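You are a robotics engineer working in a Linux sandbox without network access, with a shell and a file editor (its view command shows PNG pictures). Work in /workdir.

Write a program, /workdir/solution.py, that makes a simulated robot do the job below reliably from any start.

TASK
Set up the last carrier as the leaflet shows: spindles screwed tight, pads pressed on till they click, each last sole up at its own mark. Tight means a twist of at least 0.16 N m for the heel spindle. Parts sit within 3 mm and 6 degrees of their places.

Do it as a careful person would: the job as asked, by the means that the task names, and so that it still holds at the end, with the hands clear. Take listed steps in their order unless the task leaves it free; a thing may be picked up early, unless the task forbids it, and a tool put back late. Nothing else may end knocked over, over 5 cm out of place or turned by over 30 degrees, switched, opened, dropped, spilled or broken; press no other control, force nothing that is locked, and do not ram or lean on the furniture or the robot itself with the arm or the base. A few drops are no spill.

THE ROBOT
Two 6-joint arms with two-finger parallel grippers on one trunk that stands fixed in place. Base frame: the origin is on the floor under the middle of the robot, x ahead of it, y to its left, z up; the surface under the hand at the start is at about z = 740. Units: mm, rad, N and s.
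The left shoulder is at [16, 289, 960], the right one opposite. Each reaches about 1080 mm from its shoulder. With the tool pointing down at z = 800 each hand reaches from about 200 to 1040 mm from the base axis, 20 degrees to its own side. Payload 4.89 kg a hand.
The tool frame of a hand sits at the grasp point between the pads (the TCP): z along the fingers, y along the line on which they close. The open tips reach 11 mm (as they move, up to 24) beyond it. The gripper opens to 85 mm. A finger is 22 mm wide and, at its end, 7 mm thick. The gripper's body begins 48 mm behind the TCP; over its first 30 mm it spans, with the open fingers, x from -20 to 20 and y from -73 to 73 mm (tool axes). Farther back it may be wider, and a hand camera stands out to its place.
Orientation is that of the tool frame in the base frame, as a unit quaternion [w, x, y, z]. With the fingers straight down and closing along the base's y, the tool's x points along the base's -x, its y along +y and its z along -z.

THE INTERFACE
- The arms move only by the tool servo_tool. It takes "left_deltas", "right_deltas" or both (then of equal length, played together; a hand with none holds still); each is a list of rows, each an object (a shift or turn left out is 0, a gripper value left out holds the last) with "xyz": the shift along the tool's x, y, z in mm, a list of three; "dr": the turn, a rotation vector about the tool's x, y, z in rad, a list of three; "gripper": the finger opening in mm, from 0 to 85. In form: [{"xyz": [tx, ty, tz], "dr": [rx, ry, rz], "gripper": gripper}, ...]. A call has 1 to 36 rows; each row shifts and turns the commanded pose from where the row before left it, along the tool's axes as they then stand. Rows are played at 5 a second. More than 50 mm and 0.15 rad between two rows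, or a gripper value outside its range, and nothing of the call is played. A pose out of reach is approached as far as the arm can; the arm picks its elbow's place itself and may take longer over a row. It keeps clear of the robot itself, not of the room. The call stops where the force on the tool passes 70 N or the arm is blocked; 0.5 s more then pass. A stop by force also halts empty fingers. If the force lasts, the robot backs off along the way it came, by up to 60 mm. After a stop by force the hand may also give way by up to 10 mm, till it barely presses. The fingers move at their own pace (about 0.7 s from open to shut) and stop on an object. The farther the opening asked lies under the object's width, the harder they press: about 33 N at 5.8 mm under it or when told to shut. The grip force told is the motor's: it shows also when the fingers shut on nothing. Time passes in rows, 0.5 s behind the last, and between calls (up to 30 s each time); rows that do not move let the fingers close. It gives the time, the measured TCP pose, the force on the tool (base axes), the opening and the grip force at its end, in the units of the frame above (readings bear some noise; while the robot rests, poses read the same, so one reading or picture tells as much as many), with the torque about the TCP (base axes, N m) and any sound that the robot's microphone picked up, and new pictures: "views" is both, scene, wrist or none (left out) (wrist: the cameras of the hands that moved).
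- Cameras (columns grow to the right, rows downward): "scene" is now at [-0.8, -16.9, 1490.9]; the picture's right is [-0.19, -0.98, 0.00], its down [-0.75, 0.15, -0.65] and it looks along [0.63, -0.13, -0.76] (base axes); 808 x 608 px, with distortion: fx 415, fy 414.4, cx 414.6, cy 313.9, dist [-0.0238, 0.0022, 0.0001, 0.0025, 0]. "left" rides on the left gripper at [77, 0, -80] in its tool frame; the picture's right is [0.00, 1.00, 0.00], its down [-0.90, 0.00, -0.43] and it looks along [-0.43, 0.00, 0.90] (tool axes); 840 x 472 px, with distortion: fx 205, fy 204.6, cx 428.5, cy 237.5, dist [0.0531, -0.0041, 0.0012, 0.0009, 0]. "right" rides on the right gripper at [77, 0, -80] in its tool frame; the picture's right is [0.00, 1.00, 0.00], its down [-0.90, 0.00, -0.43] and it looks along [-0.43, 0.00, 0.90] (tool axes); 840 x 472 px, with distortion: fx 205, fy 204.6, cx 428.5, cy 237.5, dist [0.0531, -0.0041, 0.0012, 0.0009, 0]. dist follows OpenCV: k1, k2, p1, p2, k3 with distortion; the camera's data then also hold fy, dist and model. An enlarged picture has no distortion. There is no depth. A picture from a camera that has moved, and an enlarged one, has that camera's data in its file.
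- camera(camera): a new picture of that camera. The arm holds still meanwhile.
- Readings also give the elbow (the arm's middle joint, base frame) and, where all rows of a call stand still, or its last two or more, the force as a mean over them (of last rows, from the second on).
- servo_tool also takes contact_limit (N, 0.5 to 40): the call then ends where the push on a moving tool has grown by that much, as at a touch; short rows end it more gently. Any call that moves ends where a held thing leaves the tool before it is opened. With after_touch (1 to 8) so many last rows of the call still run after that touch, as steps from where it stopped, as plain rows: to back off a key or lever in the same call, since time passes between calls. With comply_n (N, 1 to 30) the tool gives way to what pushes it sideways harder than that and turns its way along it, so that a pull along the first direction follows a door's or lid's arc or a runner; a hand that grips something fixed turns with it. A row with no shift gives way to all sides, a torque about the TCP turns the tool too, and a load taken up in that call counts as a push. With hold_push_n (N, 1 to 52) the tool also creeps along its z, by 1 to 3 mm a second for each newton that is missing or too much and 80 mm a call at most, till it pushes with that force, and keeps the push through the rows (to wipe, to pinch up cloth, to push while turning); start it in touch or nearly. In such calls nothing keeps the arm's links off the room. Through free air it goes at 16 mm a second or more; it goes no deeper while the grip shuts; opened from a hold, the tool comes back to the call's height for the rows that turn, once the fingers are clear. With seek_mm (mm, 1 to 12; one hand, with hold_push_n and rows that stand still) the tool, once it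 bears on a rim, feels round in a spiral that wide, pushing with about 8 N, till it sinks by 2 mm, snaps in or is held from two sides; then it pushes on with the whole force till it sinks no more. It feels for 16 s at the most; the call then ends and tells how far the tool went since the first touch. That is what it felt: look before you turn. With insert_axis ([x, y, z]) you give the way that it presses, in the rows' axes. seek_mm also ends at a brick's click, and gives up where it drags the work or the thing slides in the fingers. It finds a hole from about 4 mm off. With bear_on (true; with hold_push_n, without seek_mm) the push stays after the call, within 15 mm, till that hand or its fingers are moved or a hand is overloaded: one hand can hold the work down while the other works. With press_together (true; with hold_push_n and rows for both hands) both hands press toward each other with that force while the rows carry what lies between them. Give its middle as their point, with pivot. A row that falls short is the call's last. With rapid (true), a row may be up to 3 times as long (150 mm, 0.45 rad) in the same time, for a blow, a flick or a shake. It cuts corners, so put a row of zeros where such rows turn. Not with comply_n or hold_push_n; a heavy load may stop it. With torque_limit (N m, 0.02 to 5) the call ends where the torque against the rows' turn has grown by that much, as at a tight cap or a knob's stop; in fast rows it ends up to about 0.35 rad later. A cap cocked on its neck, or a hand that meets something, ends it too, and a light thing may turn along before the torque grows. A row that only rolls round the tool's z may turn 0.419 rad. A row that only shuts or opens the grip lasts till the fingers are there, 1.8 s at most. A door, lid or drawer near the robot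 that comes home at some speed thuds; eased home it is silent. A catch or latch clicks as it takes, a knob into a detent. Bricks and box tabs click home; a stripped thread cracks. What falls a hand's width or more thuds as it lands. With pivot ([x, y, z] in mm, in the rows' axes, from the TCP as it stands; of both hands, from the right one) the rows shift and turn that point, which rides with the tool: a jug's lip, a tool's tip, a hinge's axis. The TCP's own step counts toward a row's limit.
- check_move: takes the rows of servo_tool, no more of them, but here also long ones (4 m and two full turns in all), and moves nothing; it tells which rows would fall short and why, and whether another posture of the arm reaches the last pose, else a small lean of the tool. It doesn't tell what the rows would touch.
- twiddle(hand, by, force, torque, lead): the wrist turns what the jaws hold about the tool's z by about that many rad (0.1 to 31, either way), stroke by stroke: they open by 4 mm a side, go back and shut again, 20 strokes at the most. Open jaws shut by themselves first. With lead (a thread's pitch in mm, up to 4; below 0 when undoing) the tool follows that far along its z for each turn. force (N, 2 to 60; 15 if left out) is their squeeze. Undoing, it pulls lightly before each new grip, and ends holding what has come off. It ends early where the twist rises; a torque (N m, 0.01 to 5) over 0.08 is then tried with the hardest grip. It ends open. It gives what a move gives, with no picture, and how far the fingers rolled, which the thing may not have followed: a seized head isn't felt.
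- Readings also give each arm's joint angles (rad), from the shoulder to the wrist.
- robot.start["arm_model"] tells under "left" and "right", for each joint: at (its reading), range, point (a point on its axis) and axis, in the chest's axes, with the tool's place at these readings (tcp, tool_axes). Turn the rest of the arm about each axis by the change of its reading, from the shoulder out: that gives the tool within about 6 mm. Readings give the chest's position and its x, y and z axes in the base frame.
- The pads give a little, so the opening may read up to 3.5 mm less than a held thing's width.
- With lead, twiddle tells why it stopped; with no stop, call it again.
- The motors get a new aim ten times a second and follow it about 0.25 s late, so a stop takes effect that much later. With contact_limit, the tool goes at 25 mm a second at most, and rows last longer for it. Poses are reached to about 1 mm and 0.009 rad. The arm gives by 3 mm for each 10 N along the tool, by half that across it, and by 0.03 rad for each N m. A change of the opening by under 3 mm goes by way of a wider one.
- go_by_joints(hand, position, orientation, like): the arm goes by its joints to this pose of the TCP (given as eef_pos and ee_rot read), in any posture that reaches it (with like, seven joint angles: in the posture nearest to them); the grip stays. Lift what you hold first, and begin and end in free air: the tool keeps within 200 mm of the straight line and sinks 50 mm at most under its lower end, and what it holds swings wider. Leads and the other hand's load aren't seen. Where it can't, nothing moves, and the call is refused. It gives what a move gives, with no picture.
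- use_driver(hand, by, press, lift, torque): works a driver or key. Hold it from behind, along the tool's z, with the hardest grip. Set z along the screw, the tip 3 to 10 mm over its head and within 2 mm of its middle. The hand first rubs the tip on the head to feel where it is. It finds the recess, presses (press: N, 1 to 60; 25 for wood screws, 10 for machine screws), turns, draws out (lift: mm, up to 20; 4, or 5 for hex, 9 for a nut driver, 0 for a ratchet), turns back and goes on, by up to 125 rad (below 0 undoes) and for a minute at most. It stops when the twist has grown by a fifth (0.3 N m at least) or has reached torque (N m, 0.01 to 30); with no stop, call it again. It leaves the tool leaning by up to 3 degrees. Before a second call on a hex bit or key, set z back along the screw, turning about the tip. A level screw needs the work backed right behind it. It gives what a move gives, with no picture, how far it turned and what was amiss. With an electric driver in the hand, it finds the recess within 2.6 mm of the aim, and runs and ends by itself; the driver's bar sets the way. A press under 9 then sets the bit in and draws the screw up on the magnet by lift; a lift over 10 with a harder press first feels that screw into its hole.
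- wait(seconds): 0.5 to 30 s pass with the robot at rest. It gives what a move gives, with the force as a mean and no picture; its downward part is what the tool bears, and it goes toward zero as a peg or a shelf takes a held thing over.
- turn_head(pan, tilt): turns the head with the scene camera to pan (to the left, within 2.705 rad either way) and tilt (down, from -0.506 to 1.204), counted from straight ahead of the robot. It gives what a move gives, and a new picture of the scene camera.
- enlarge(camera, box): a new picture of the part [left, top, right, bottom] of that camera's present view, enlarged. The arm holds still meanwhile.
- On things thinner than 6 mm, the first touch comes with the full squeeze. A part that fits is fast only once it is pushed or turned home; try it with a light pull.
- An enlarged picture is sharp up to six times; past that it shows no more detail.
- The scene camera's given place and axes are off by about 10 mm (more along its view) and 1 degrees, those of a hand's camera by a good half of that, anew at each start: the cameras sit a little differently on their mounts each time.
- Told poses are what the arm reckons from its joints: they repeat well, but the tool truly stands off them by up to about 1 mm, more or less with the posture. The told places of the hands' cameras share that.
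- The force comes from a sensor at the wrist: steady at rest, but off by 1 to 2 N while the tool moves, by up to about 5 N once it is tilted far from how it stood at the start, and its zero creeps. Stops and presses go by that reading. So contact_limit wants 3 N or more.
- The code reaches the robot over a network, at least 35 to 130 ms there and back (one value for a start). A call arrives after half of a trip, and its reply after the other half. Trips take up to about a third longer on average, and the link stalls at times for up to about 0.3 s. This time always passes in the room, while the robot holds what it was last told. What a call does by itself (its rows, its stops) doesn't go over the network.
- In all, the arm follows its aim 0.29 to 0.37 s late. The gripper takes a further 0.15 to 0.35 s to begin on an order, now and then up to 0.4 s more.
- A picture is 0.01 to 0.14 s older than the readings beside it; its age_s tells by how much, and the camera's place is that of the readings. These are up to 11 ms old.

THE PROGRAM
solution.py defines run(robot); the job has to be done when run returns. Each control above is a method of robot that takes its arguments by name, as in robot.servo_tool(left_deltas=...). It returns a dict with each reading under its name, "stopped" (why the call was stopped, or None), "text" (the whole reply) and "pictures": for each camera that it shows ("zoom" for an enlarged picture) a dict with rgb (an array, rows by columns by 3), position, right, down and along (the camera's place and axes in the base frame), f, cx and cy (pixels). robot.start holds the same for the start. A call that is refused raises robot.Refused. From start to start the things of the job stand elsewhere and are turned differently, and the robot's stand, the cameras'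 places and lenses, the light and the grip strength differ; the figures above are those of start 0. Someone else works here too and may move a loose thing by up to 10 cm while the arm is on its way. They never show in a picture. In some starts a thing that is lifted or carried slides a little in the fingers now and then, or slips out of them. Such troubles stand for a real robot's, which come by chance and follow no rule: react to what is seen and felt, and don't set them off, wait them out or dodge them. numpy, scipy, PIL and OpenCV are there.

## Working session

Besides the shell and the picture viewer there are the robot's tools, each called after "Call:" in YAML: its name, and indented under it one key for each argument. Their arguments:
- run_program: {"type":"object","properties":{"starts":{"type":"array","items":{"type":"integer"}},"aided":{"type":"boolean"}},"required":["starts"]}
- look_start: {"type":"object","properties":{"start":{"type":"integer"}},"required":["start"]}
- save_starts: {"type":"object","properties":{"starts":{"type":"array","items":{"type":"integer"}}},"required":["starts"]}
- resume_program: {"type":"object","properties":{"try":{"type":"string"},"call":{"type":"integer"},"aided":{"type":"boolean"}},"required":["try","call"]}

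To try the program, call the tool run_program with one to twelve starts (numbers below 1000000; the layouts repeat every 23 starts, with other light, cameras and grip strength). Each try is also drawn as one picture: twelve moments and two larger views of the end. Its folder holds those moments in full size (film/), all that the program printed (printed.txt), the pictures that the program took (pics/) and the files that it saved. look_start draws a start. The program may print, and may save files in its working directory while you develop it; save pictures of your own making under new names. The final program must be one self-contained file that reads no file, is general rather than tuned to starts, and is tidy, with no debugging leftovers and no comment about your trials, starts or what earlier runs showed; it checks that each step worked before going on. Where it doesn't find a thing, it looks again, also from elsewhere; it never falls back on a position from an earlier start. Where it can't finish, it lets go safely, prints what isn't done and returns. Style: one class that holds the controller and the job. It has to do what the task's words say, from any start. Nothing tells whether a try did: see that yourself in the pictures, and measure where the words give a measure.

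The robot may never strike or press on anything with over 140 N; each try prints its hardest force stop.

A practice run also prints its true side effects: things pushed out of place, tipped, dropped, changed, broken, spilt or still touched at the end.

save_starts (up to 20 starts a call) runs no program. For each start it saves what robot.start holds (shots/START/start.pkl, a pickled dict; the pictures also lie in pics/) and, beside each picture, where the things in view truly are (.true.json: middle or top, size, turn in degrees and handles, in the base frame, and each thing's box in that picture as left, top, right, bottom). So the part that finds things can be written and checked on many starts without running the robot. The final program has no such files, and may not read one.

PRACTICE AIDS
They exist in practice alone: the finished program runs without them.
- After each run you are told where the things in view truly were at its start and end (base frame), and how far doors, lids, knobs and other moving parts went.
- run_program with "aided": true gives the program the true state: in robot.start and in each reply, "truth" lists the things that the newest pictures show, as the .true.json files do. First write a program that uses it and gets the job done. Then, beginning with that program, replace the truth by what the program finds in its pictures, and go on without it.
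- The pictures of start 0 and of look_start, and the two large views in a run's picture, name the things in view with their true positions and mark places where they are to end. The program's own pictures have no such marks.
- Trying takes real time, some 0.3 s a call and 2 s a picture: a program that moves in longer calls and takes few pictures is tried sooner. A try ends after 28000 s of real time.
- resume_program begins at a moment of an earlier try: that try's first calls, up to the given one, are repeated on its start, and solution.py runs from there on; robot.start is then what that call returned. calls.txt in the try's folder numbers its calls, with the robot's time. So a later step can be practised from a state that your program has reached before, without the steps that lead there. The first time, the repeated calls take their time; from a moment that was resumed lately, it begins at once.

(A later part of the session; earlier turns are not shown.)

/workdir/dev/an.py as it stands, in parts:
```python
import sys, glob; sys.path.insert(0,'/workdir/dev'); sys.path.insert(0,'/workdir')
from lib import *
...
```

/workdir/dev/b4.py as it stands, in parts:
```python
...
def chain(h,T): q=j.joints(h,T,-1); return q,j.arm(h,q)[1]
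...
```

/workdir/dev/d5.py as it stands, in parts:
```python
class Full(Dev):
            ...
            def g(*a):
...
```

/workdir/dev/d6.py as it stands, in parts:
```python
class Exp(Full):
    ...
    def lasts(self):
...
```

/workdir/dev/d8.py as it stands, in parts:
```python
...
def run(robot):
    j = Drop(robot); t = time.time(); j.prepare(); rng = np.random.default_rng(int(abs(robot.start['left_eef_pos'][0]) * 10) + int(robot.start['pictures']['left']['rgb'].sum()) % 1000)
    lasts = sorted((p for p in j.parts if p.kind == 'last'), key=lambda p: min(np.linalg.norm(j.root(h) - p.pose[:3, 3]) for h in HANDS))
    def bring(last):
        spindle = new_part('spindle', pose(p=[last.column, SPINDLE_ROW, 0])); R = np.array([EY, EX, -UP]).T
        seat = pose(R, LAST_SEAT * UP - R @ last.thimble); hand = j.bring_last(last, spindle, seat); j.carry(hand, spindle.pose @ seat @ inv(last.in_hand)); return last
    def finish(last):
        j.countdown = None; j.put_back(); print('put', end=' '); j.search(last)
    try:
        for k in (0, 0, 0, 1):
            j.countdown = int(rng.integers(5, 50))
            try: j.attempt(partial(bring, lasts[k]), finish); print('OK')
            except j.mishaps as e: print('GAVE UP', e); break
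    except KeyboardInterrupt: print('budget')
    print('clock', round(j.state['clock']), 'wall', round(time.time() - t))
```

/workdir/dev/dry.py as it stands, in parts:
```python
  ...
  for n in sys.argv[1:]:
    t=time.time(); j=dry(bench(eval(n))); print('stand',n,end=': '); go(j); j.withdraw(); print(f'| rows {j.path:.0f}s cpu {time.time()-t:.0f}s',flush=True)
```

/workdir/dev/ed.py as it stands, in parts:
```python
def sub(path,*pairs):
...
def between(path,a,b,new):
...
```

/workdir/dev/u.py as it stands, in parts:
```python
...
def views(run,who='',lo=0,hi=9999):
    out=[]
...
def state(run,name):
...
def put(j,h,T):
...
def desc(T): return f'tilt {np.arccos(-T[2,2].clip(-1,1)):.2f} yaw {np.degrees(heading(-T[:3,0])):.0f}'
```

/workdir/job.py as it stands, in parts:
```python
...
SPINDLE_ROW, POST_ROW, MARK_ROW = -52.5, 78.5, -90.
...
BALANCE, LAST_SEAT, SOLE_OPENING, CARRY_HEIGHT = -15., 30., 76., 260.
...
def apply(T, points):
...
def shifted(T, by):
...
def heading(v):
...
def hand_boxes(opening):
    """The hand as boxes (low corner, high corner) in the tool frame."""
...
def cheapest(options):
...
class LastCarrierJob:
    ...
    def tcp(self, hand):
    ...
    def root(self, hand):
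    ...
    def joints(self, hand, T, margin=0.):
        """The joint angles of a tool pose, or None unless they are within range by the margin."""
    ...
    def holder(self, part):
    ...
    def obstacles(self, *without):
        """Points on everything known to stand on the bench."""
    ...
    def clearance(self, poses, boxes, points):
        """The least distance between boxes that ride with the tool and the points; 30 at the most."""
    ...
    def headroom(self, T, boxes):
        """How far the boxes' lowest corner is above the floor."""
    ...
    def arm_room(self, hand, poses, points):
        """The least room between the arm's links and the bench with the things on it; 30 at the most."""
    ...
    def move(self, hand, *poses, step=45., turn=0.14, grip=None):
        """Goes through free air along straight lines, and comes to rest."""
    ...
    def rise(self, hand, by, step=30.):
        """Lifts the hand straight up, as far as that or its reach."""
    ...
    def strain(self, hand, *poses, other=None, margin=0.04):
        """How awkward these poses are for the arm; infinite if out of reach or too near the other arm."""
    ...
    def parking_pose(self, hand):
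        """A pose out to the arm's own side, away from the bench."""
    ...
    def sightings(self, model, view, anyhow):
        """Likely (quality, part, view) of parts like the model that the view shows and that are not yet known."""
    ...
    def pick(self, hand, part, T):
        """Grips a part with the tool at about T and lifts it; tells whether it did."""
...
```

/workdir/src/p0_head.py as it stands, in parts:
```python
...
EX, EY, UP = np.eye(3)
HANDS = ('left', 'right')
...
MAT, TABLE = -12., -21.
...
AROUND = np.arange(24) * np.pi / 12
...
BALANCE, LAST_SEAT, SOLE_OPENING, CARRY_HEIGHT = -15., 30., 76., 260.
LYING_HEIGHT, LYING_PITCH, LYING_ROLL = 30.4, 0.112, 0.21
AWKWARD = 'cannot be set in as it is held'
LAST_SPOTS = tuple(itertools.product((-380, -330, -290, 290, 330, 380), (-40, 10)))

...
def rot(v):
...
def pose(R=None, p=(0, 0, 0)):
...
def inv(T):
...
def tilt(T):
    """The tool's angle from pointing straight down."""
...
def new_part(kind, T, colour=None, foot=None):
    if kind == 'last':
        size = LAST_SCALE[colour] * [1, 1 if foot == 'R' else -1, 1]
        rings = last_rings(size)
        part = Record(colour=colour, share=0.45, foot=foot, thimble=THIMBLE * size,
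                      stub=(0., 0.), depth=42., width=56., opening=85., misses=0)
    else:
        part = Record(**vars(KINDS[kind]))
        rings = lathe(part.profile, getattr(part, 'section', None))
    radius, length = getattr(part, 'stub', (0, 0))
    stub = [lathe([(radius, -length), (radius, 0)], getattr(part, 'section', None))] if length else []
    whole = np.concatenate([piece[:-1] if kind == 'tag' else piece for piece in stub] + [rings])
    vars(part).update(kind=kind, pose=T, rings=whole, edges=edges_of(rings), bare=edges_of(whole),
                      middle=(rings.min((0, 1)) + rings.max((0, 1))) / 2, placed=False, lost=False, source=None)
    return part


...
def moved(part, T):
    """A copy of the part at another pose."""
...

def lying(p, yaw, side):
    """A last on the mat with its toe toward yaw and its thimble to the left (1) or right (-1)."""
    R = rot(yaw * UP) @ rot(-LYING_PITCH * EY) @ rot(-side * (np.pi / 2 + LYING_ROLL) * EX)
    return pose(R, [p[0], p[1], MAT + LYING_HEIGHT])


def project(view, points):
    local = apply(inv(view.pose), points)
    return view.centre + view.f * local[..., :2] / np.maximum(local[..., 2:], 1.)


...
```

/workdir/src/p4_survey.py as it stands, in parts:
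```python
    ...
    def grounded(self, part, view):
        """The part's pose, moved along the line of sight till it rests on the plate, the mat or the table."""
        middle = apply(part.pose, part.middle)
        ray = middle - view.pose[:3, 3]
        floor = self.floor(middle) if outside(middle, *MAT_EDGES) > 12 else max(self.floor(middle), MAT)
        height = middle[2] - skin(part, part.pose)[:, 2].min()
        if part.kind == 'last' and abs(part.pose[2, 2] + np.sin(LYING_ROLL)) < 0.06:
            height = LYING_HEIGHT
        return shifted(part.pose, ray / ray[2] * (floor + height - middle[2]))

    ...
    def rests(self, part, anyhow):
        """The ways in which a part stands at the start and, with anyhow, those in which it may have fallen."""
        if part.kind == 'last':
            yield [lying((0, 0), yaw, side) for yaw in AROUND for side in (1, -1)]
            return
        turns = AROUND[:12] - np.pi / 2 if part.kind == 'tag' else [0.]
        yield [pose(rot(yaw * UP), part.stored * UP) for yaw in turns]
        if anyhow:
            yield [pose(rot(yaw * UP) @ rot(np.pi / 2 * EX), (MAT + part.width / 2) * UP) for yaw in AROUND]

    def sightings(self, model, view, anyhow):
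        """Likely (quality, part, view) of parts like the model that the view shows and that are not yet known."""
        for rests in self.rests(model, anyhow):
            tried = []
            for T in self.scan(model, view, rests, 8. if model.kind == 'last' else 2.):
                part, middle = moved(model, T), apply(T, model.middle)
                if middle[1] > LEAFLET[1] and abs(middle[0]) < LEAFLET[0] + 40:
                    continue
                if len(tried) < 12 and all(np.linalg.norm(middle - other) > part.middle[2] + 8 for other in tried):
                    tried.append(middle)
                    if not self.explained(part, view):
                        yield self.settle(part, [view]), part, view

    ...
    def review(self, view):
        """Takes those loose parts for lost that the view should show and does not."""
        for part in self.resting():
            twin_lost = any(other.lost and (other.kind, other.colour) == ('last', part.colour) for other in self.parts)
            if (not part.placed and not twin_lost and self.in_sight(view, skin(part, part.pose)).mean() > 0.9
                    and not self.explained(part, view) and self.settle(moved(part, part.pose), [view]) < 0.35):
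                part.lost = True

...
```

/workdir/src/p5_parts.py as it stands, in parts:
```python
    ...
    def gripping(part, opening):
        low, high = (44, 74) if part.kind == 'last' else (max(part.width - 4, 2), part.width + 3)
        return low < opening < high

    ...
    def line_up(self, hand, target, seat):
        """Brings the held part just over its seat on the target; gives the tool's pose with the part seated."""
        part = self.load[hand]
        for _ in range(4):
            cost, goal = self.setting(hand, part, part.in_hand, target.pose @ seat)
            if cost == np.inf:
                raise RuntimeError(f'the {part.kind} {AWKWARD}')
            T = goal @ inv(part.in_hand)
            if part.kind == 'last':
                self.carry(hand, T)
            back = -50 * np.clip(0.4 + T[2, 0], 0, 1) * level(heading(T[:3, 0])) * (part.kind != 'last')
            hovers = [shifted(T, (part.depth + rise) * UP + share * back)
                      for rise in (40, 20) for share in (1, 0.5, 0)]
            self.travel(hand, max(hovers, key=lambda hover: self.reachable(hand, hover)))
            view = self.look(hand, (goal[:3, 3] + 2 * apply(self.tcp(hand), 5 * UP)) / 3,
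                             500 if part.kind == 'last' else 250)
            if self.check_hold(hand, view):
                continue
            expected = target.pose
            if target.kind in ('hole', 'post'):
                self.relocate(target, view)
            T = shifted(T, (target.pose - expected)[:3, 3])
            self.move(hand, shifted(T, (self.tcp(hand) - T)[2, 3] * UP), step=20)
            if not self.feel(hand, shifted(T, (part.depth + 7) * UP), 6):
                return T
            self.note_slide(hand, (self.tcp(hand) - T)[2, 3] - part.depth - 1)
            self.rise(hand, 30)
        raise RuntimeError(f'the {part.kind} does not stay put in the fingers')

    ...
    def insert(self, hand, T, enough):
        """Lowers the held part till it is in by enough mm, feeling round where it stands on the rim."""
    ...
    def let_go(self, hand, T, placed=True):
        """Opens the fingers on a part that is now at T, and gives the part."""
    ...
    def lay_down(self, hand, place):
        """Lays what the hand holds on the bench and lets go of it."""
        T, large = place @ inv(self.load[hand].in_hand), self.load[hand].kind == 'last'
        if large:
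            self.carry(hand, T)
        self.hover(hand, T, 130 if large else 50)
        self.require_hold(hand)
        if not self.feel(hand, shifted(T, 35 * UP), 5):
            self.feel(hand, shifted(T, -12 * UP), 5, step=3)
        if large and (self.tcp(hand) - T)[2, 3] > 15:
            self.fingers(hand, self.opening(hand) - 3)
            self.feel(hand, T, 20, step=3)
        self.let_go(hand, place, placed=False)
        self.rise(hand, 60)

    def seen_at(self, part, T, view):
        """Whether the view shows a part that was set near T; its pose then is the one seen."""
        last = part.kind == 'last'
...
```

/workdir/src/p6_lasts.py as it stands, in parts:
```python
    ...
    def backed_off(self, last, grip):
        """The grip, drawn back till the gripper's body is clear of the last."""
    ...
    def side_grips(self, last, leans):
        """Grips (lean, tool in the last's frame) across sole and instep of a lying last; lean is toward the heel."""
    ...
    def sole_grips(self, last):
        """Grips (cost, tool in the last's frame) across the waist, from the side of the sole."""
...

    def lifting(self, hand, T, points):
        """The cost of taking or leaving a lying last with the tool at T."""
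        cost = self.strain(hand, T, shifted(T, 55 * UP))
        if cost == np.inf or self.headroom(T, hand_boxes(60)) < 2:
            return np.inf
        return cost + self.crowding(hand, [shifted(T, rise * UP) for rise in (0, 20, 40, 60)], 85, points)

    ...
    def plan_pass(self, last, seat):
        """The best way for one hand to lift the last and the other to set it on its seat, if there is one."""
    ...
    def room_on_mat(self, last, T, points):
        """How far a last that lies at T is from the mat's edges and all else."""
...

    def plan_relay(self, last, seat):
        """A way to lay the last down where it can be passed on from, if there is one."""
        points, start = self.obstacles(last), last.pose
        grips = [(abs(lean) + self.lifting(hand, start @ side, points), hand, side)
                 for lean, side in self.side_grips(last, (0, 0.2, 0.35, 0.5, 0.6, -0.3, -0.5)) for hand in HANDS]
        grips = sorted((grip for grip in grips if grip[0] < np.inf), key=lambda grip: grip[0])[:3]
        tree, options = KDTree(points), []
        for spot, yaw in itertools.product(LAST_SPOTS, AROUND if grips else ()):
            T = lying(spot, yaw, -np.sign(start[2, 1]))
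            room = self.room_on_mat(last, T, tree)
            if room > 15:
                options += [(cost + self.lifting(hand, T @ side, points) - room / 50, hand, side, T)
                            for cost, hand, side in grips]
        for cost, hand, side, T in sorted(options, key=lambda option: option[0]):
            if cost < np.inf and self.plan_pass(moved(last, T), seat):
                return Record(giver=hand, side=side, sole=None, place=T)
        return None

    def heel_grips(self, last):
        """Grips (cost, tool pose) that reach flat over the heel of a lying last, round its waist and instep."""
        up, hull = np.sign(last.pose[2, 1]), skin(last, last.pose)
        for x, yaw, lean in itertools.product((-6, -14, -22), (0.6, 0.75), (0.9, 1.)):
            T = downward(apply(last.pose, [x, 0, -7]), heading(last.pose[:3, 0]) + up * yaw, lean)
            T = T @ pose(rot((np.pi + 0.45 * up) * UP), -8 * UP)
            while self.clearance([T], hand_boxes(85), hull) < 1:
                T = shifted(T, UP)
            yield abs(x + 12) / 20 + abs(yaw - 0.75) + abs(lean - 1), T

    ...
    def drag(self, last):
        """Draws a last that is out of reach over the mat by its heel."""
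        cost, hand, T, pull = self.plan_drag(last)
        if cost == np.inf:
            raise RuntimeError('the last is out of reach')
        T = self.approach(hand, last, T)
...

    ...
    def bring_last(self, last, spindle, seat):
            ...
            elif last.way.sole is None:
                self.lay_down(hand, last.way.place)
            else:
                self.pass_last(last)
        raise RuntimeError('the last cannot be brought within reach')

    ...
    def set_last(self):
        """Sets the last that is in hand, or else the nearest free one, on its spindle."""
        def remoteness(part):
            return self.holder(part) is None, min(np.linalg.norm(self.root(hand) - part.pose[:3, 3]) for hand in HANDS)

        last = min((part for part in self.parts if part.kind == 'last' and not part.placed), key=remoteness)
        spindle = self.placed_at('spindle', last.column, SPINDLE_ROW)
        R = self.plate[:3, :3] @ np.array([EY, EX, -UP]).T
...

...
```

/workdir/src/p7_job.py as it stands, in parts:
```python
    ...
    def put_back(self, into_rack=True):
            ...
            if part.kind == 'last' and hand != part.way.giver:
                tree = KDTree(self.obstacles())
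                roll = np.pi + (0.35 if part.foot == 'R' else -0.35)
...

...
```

```bash
cd /workdir; python3 - <<'EOF'
import sys; sys.path.insert(0,'/workdir/dev')
from ed import *
sub('p0_head.py',
("LYING_HEIGHT, LYING_PITCH, LYING_ROLL = 30.4, 0.112, 0.21\n",
 "LYING_HEIGHT, LYING_ROLL, TIPPING_ROLL = 30.4, 1.78, 0.85\nPITCH_BY_ROLL = (0, 0.85, LYING_ROLL, 2.3, np.pi), (0, 0.09, 0.112, -0.1, -0.29)\n"),
("(-380, -330, -290, 290, 330, 380)","(-410, -370, -330, -290, 290, 330, 370, 410)"))
between('p0_head.py','def lying(','def project(','''def rolled(last, p, yaw, roll):
    """A last on the mat with its toe toward yaw, rolled by that much from standing on its sole."""
    R = rot(yaw * UP) @ rot(-np.interp(abs(roll), *PITCH_BY_ROLL) * EY) @ rot(roll * EX)
    return pose(R, [p[0], p[1], MAT - (last.rings @ R[2]).min()])


''')
sub('p4_survey.py',
("abs(part.pose[2, 2] + np.sin(LYING_ROLL)) < 0.06","abs(part.pose[2, 2] - np.cos(LYING_ROLL)) < 0.06"),
('''            yield [lying((0, 0), yaw, side) for yaw in AROUND for side in (1, -1)]
            return
''','''            yield [rolled(part, (0, 0), yaw, side * LYING_ROLL) for yaw in AROUND for side in (1, -1)]
            for roll in (0, 2.85, -2.85, TIPPING_ROLL, -TIPPING_ROLL) if anyhow else ():
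                yield [rolled(part, (0, 0), yaw, roll) for yaw in AROUND]
            return
'''),
("                if len(tried) < 12 and all(","                most = 4 if anyhow and model.kind == 'last' else 12\n                if len(tried) < most and all("))
sub('p5_parts.py',
("low, high = (44, 74) if","low, high = (47, 74) if"),
('''        self.let_go(hand, place, placed=False)
        self.rise(hand, 60)
''','''        self.let_go(hand, place, placed=False)
        if large and abs(T[2, 1]) > 0.6:
            self.move(hand, self.tcp(hand) @ pose(p=-65 * UP), step=6)
        self.rise(hand, 60)
'''))
between('p6_lasts.py','    def plan_relay(','    def heel_grips(','''    def landings(self, last, grips, least):
        """The ways to lay the last on a flank with that much room, from grips (cost, hand, tool), the best first.

        A last that is held by its waist is let go at a slant, from which it tips over.
        """
        points, options = self.obstacles(last), []
        tree, flank = KDTree(points), -1 if last.foot == 'R' else 1
        for spot, yaw, (cost, hand, grip) in itertools.product(LAST_SPOTS, AROUND, grips):
            if abs(grip[1, 1]) > 0.7:
                roll = TIPPING_ROLL if grip[2, 2] < 0 else np.pi - TIPPING_ROLL
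                rest, place = (rolled(last, spot, yaw, flank * angle) for angle in (LYING_ROLL, roll))
            else:
                rest = place = rolled(last, spot, yaw, -np.sign(grip[1, 2]) * LYING_ROLL)
            room = min(self.room_on_mat(last, T, tree) for T in (rest, place))
            if room > least:
                options.append((cost + self.lifting(hand, place @ grip, points) - room / 50,
                                Record(giver=hand, side=grip, sole=None, place=place, rest=rest)))
        return [way for cost, way in sorted(options, key=lambda option: option[0]) if cost < np.inf]

    def plan_relay(self, last, seat):
        """A way to lay the last down where it can be passed on from, if there is one."""
        points = self.obstacles(last)
        grips = itertools.chain(self.side_grips(last, (0, 0.2, 0.35, 0.5, 0.6, -0.3, -0.5)),
                                self.sole_grips(last), self.crest_grips(last))
        grips = [(abs(cost) + self.lifting(hand, last.pose @ grip, points), hand, grip)
                 for cost, grip in grips for hand in HANDS if tilt(last.pose @ grip) < 1.1]
        grips = sorted((grip for grip in grips if grip[0] < np.inf), key=lambda grip: grip[0])[:3]
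        ways = self.landings(last, grips, 15) or self.landings(last, grips, 3)
        return next((way for way in ways if self.plan_pass(moved(last, way.rest), seat)), None)

''')
sub('p6_lasts.py',
('''    def lifting(self''','''    def crest_grips(self, last):
        """Grips (cost, tool in the last's frame) across the waist, from the side of the thimble."""
        for x, lean, flip in itertools.product((-12, 0), (0, 0.25, 0.5), (0, np.pi)):
            yield (x - BALANCE) / 20, self.backed_off(last, pose(rot((np.pi + lean) * EY) @ rot(flip * UP), [x, 0, -8]))

    def lifting(self'''),
('''                self.lay_down(hand, last.way.place)
''','''                self.lay_down(hand, last.way.place)
                last.pose = last.way.rest
'''),
('''        if cost == np.inf:
            raise RuntimeError('the last is out of reach')''','''        if cost == np.inf or abs(last.pose[2, 1]) < 0.8:
            raise RuntimeError('the last is out of reach')'''),
('''        """Sets the last that is in hand, or else the nearest free one, on its spindle."""
        def remoteness(part):
            return self.holder(part) is None, min(np.linalg.norm(self.root(hand) - part.pose[:3, 3]) for hand in HANDS)

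        last = min((part for part in self.parts if part.kind == 'last' and not part.placed), key=remoteness)
''','''        """Sets the last that is in hand, or else the nearest free one that is not hemmed in, on its spindle."""
        def remoteness(part):
            distance = min(np.linalg.norm(self.root(hand) - part.pose[:3, 3]) for hand in HANDS)
            return self.holder(part) is None, part.rebuffs, distance

        last = min((part for part in self.parts if part.kind == 'last' and not part.placed), key=remoteness)
'''),
('''            raise RuntimeError('the last is out of reach')''','''            last.rebuffs += 1
            raise RuntimeError('the last is out of reach')'''))
sub('p0_head.py',("opening=85., misses=0)","opening=85., misses=0, rebuffs=0)"))
between('p7_job.py',"                tree = KDTree(self.obstacles())","                part.lost = True",'''                ways = self.landings(part, [(0, hand, inv(part.in_hand))], 0)
                if not ways:
                    raise RuntimeError('there is no room to lay the last down')
                self.lay_down(hand, ways[0].place)
''')
EOF
sed -i 's/lying((x,4.5),np.radians(98 if f==.R. else 82),1 if f==.R. else -1),c,f))/np.eye(4),c,f)); j.parts[-1].pose=shifted(rolled(j.parts[-1],(x,4.5),np.radians(98 if f=="R" else 82),(-1 if f=="R" else 1)*LYING_ROLL),0.5*UP)/' dev/u.py; grep -n "rolled" dev/u.py | cut -c1-250; ./build.sh; sed -n 1,20p src/p7_job.py; grep -n "lying(" src/*
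```

```text
47:    for c,f,x in (('blue','L',-410),('yellow','L',-280),('blue','R',280),('yellow','R',410)): j.parts.append(new_part('last',np.eye(4),c,f)); j.parts[-1].pose=shifted(rolled(j.parts[-1],(x,4.5),np.radians(98 if f=="R" else 82),(-1 if f=="R" else 1
2116 solution.py

    # ---------------------------------------------------------------- the job

    def put_back(self, into_rack=True):
        """Sets down what a hand holds where it was taken from; a last that is sole up, where there is room."""
        for hand, part in [(hand, part) for hand, part in self.load.items() if part]:
            if part.kind == 'last' and hand != part.way.giver:
                ways = self.landings(part, [(0, hand, inv(part.in_hand))], 0)
                if not ways:
                    raise RuntimeError('there is no room to lay the last down')
                self.lay_down(hand, ways[0].place)
                part.lost = True
            elif into_rack and part.stub[1] and part.source[2, 2] > 0.99:
                self.drop_in(hand, Record(kind='rack', pose=part.source), np.eye(4)).placed = False
                self.rise(hand, 60)
            else:
                self.lay_down(hand, part.source)

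    def free_hands(self):
        """Notes what has slipped out of the fingers, and draws the hands back from the work and each other."""
```

```bash
cd /workdir/dev; (python3 dry.py 3 7 > /tmp/dry_a.txt 2>&1 &) ; python3 dry.py 0 2 > /tmp/dry_b.txt 2>&1; sleep 10; cut -c150- /tmp/dry_a.txt /tmp/dry_b.txt; cat > h4.py <<'EOF'
from u import *
import time
for run,lo,hi in (('025_start2',95,115),('025_start6',68,90),('025_start4',115,135)):
    j=state(run,'0'); last=[p for p in j.parts if p.kind=='last' and p.column==-52][0]; last.source=last.pose
    vs=views(run,'<genexpr>',lo,hi)
    for v in vs:
        last.lost=True; t=time.time()
        tr=[(apply(inv(v.frame),t['centre']),t['tilt']) for t in v.truth if 'right-foot yellow' in t['name']]
        seen=sorted(j.sightings(last,v,True),key=lambda s:-s[0])
        print(run,v.n,tr,f'{time.time()-t:.0f}s',len(seen),[(round(q,2),p.pose[:3,3].round(),round(np.degrees(np.arccos(p.pose[2,2])))) for q,p,_ in seen[:3]])
    if vs and seen:
        last.pose=seen[0][1].pose; last.lost=False
        for h in HANDS: put(j,h,j.parking_pose(h))
        R = np.array([EY, EX, -UP]).T; seat = pose(p=[last.column,SPINDLE_ROW,0])@pose(R, LAST_SEAT * UP - R @ last.thimble); t=time.time()
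        w=j.plan_pass(last,seat) or j.plan_relay(last,seat); print(f'{time.time()-t:.0f}s', w and (w.giver,w.side[:3,3],desc(last.pose@w.side),w.sole is None,w.place[:3,3],desc(w.place@w.side)))
EOF
python3 h4.py
```

```text
r0.4>l0.1 l0.8>l0.8 r0.4>l0.3 l0.7>l0.7 r0.4>l0.1 | rows 753s cpu 80s
r0.4>l0.1 l0.2>l0.2 r0.4>l0.1 l0.2>l0.2 r0.4>l0.1 | rows 774s cpu 74s
r0.4>l0.2 l0.5>l0.5 r0.4>l0.1 l0.8>l0.8 r0.4>l0.2 | rows 716s cpu 70s
r0.4>l0.1 l0.2>r0.1 l0.4>l0.4 r0.4>l0.1 | rows 726s cpu 74s
025_start2 104 [(array([388.84,  -0.71,  26.57]), 163)] 4s 24 [(np.float64(0.98), array([394.,  -1.,  28.]), 162), (np.float64(0.98), array([394.,  -1.,  28.]), 162), (np.float64(0.98), array([394.,  -1.,  28.]), 162)]
025_start2 107 [(array([388.84,  -0.71,  26.57]), 163)] 4s 24 [(np.float64(0.99), array([392.,  -1.,  27.]), 162), (np.float64(0.99), array([392.,  -1.,  27.]), 162), (np.float64(0.99), array([392.,  -1.,  27.]), 162)]
3s None
025_start6 76 [(array([444.61, -47.8 ,  37.83]), 0)] 4s 24 [(np.float64(0.98), array([447., -48.,  37.]), 0), (np.float64(0.98), array([447., -48.,  37.]), 0), (np.float64(0.98), array([447., -48.,  37.]), 0)]
025_start6 85 [(array([444.61, -47.8 ,  37.83]), 0)] 3s 24 [(np.float64(0.99), array([447., -49.,  37.]), 0), (np.float64(0.99), array([447., -49.,  37.]), 0), (np.float64(0.99), array([447., -49.,  37.]), 0)]
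3s None
025_start4 122 [(array([ 336.04, -126.72,   45.76]), 48)] 3s 23 [(np.float64(0.9), array([ 336., -125.,   45.]), 49), (np.float64(0.9), array([ 336., -125.,   45.]), 49), (np.float64(0.89), array([ 336., -125.,   43.]), 48)]
025_start4 125 [(array([ 336.04, -126.72,   45.76]), 48)] 4s 23 [(np.float64(0.91), array([ 336., -126.,   48.]), 48), (np.float64(0.91), array([ 337., -126.,   48.]), 48), (np.float64(0.87), array([ 336., -126.,   45.]), 49)]
0s None
```

```bash
cd /workdir/dev; cat >> h4.py <<'EOF'
        points=j.obstacles(last)
        for name,gs in (('side',j.side_grips(last,(0,0.2,0.35,-0.3))),('sole',j.sole_grips(last)),('crest',j.crest_grips(last))):
            out=[(c+j.lifting(h,last.pose@g,points),h,g) for c,g in gs for h in HANDS if tilt(last.pose@g)<1.1]
            ok=sorted([o for o in out if o[0]<np.inf],key=lambda o:o[0]); print(' ',name,len(out),len(ok),[(round(c,2),h,g[:3,3].round()) for c,h,g in ok[:3]])
            if out and not ok: print([ (round(j.strain(h,last.pose@g),1),round(j.clearance([last.pose@g],hand_boxes(85),points))) for c,h,g in out if h=='right'])
            if ok:
                for least in (15,3):
                    ws=j.landings(last,ok[:3],least); print('  landings',least,len(ws),[(w.place[:2,3].round(),round(np.degrees(heading(w.place[:3,0]))),j.plan_pass(moved(last,w.rest),seat) is not None) for w in ws[:6]])
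EOF
python3 h4.py | grep -v "^025"
```

```text
3s None
  side 0 0 []
  sole 64 64 [(np.float64(0.7), 'left', array([-28.,   0., -24.])), (np.float64(0.7), 'left', array([-28.,   0., -24.])), (np.float64(0.7), 'left', array([-28.,   0., -24.]))]
  landings 15 0 []
  landings 3 0 []
  crest 0 0 []
4s None
  side 0 0 []
  sole 0 0 []
  crest 24 16 [(np.float64(0.19), 'left', array([-12.,   0.,   6.])), (np.float64(0.24), 'right', array([-6.,  0.,  3.])), (np.float64(0.25), 'right', array([-12.,   0.,  -8.]))]
  landings 15 0 []
  landings 3 0 []
0s None
  side 16 0 []
[(np.float64(0.1), -7), (inf, -7), (np.float64(0.1), -15), (np.float64(0.3), -15), (np.float64(0.1), -15), (np.float64(0.2), -15), (np.float64(0.3), -13), (np.float64(0.3), -10)]
  sole 0 0 []
  crest 24 0 []
[(np.float64(0.1), -12), (np.float64(0.0), -12), (np.float64(0.1), -10), (np.float64(0.0), -10), (np.float64(0.1), -7), (np.float64(0.1), -6), (np.float64(0.1), -8), (np.float64(0.0), -8), (np.float64(0.1), -6), (np.float64(0.0), -6), (np.float64(0.1), -5), (np.float64(0.1), -5)]
```

```bash
cd /workdir/dev; cat > h5.py <<'EOF'
from u import *
j=state('025_start2','0'); last=[p for p in j.parts if p.kind=='last' and p.column==-52][0]
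for h in HANDS: put(j,h,j.parking_pose(h))
points=j.obstacles(last); tree=KDTree(points)
for name,g in [('sole',g) for c,g in list(j.sole_grips(last))[:2]]+[('crest',g) for c,g in list(j.crest_grips(last))[2:4]]:
  for hand in HANDS:
    for yaw in (np.pi/2,-np.pi/2):
        roll=TIPPING_ROLL if g[2,2]<0 else np.pi-TIPPING_ROLL
        rest,place=(rolled(last,(410,10),yaw,-a) for a in (LYING_ROLL,roll)); T=place@g
        print(name,hand,round(yaw,1),'room',[round(j.room_on_mat(last,x,tree)) for x in (rest,place)],desc(T),T[:3,3].round(),'strain',round(j.strain(hand,T,shifted(T,55*UP)),2),'head',round(j.headroom(T,hand_boxes(60))),'clear',round(j.clearance([T],hand_boxes(85),points)),'arm',round(j.arm_room(hand,[T],points)),j.joints(hand,T,-9))
EOF
python3 h5.py
```

```text
sole left 1.6 room [22, 24] tilt 0.85 yaw -90 [428. -16.  45.] strain inf head 15 clear 30 arm 30 [ 1.21  1.51  0.    0.99  2.29 -2.56]
sole left -1.6 room [22, 21] tilt 0.85 yaw 90 [392.  36.  45.] strain 0.05 head 15 clear -13 arm 30 [ 0.76  1.07  1.04  2.18  0.72 -0.04]
sole right 1.6 room [22, 24] tilt 0.85 yaw -90 [428. -16.  45.] strain inf head 15 clear 30 arm 30 [-1.06 -0.02  2.95  2.54  0.79  2.75]
sole right -1.6 room [22, 21] tilt 0.85 yaw 90 [392.  36.  45.] strain 0.05 head 15 clear -13 arm 30 [0.1  0.48 2.   1.79 2.12 1.13]
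sole left 1.6 room [22, 24] tilt 0.85 yaw 90 [428. -16.  45.] strain inf head 15 clear 30 arm 30 [1.21 1.51 0.   0.99 2.29 0.59]
sole left -1.6 room [22, 21] tilt 0.85 yaw -90 [392.  36.  45.] strain inf head 15 clear -13 arm 30 [0.76 1.07 1.04 2.18 0.72 3.1 ]
sole right 1.6 room [22, 24] tilt 0.85 yaw 90 [428. -16.  45.] strain inf head 15 clear 30 arm 30 [-1.06 -0.02  2.95  2.54  0.79 -0.4 ]
sole right -1.6 room [22, 21] tilt 0.85 yaw -90 [392.  36.  45.] strain 0.05 head 15 clear -13 arm 30 [ 0.1   0.48  2.    1.79  2.12 -2.01]
crest left 1.6 room [22, 24] tilt 0.85 yaw 79 [414.  -1.  41.] strain 0.05 head 11 clear -9 arm 30 [ 0.79  1.12  0.87  1.71  0.75 -0.26]
crest left -1.6 room [22, 27] tilt 0.85 yaw -101 [406.  21.  41.] strain inf head 11 clear 30 arm 30 [ 1.2   1.34  0.42  1.58  2.41 -2.8 ]
crest right 1.6 room [22, 24] tilt 0.85 yaw 79 [414.  -1.  41.] strain 0.05 head 11 clear -9 arm 30 [0.03 0.46 2.02 1.7  1.94 1.12]
crest right -1.6 room [22, 27] tilt 0.85 yaw -101 [406.  21.  41.] strain inf head 11 clear 30 arm 30 [-0.93  0.85  3.02  3.99  0.73 -3.08]
crest left 1.6 room [22, 24] tilt 0.85 yaw -101 [414.  -1.  41.] strain 0.31 head 11 clear -9 arm 30 [0.79 1.12 0.87 1.71 0.75 2.88]
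crest left -1.6 room [22, 27] tilt 0.85 yaw 79 [406.  21.  41.] strain inf head 11 clear 30 arm 30 [1.2  1.34 0.42 1.58 2.41 0.34]
crest right 1.6 room [22, 24] tilt 0.85 yaw -101 [414.  -1.  41.] strain 0.05 head 11 clear -9 arm 30 [ 0.03  0.46  2.02  1.7   1.94 -2.02]
crest right -1.6 room [22, 27] tilt 0.85 yaw 79 [406.  21.  41.] strain inf head 11 clear 30 arm 30 [-0.93  0.85  3.02  3.99  0.73  0.07]
```

```bash
cd /workdir; python3 - <<'EOF'
import sys; sys.path.insert(0,'/workdir/dev')
from ed import *
sub('p4_survey.py',("(0, 2.85, -2.85, TIPPING_ROLL, -TIPPING_ROLL)","(0, np.pi, 0.85, -0.85, 2.4, -2.4)"))
sub('p0_head.py',("LYING_HEIGHT, LYING_ROLL, TIPPING_ROLL = 30.4, 1.78, 0.85","LYING_HEIGHT, LYING_ROLL = 30.4, 1.78"))
between('p6_lasts.py','''        points, options = self.obstacles(last), []
        tree, flank''','''        return [way for cost, way in sorted''','''        points, options = self.obstacles(last), []
        tree, steady = KDTree(points), -1 if last.foot == 'R' else 1
        for spot, yaw, flank in itertools.product(LAST_SPOTS, AROUND, (1, -1)):
            rest = rolled(last, spot, yaw, flank * LYING_ROLL)
            room = self.room_on_mat(last, rest, tree)
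            for cost, hand, grip in grips if room > least else ():
                if abs(grip[1, 1]) > 0.7:
                    rolls = (0.85, 0.72) if grip[2, 2] < 0 else (2.3, 2.45)
                    places = [rolled(last, spot, yaw, flank * roll) for roll in rolls]
                else:
                    places = [rest] * int(flank * grip[1, 2] < 0)
                options += [(cost + self.lifting(hand, place @ grip, points) + 0.5 * (flank != steady) - room / 50,
                             Record(giver=hand, side=grip, sole=None, place=place, rest=rest)) for place in places]
''')
sub('p6_lasts.py',('''        grips = [(abs(cost) + self.lifting(hand, last.pose @ grip, points), hand, grip)
                 for cost, grip in grips for hand in HANDS if tilt(last.pose @ grip) < 1.1]
        grips = sorted((grip for grip in grips if grip[0] < np.inf), key=lambda grip: grip[0])[:3]
''','''        grips = sorted(((abs(cost) + self.lifting(hand, last.pose @ grip, points), hand, grip)
                        for cost, grip in grips for hand in HANDS if tilt(last.pose @ grip) < 1.1),
                       key=lambda grip: grip[0])
        grips = [grip for hand in HANDS for grip in [own for own in grips if own[1] == hand][:3] if grip[0] < np.inf]
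'''))
EOF
./build.sh; cd dev; python3 h4.py | grep -v "^025" | cut -c1-400
```

```text
2118 solution.py
1s None
  side 0 0 []
  sole 64 64 [(np.float64(0.7), 'left', array([-28.,   0., -24.])), (np.float64(0.7), 'left', array([-28.,   0., -24.])), (np.float64(0.7), 'left', array([-28.,   0., -24.]))]
  landings 15 0 []
  landings 3 1 [(array([410., -40.]), 120, False)]
  crest 0 0 []
1s None
  side 0 0 []
  sole 0 0 []
  crest 24 16 [(np.float64(0.19), 'left', array([-12.,   0.,   6.])), (np.float64(0.24), 'right', array([-6.,  0.,  3.])), (np.float64(0.25), 'right', array([-12.,   0.,  -8.]))]
  landings 15 4 [(array([410.,  10.]), 105, False), (array([410.,  10.]), 105, False), (array([410.,  10.]), 105, False), (array([410.,  10.]), 105, False)]
  landings 3 25 [(array([410.,  10.]), 105, False), (array([410.,  10.]), 105, False), (array([410.,  10.]), 105, False), (array([410.,  10.]), 105, False), (array([410.,  10.]), 90, False), (array([410.,  10.]), 90, False)]
1s None
  side 16 0 []
[(np.float64(0.1), -7), (inf, -7), (np.float64(0.1), -15), (np.float64(0.3), -15), (np.float64(0.1), -15), (np.float64(0.2), -15), (np.float64(0.3), -13), (np.float64(0.3), -10)]
  sole 0 0 []
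  crest 24 0 []
[(np.float64(0.1), -12), (np.float64(0.0), -12), (np.float64(0.1), -10), (np.float64(0.0), -10), (np.float64(0.1), -7), (np.float64(0.1), -6), (np.float64(0.1), -8), (np.float64(0.0), -8), (np.float64(0.1), -6), (np.float64(0.0), -6), (np.float64(0.1), -5), (np.float64(0.1), -5)]
```

```bash
cd /workdir; python3 - <<'EOF'
import sys; sys.path.insert(0,'/workdir/dev')
from ed import *
sub('p6_lasts.py',("def landings(self, last, grips, least):","def landings(self, last, grips, least, slants=(0.85, 0.7)):"),
('''                    rolls = (0.85, 0.72) if grip[2, 2] < 0 else (2.3, 2.45)
''','''                    rolls = slants if grip[2, 2] < 0 else np.pi - np.array(slants)
'''))
sub('p7_job.py',('''                ways = self.landings(part, [(0, hand, inv(part.in_hand))], 0)
''','''                grips = [(0, hand, inv(part.in_hand))]
                ways = self.landings(part, grips, 10) or self.landings(part, grips, 0, (0.6, 0.3, 0))
'''))
s=open('/workdir/dev/d8.py').read()
s=s.replace("""    try:
        for k in (0, 0, 0, 1):""","""    try:
        other = min(lasts[1:], key=lambda p: np.linalg.norm(p.pose[:3, 3] - lasts[0].pose[:3, 3])); pts = j.obstacles(other)
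        opts = []
        for lean, g in j.side_grips(other, (0, 0.2, -0.2)):
            for h in HANDS:
                for yaw in AROUND[::6]:
                    P = shifted(rolled(other, (0, 10), yaw, -np.sign(g[1, 2]) * LYING_ROLL), 12 * UP)
                    opts.append((abs(np.sin(yaw)) + j.lifting(h, other.pose @ g, pts) + j.strain(h, P @ g), h, g, P))
        _, h, g, P = cheapest(opts)
        while not j.pick(h, other, other.pose @ g): pass
        j.lay_down(h, P); other.placed = True; other.seat = other.grip = P
        for k in (0, 0, 0, 0):""").replace("> 700","> 600")
open('/workdir/dev/d8.py','w').write(s)
EOF
./build.sh dev/d5.py dev/d8.py
```

```text
2241 solution.py
```

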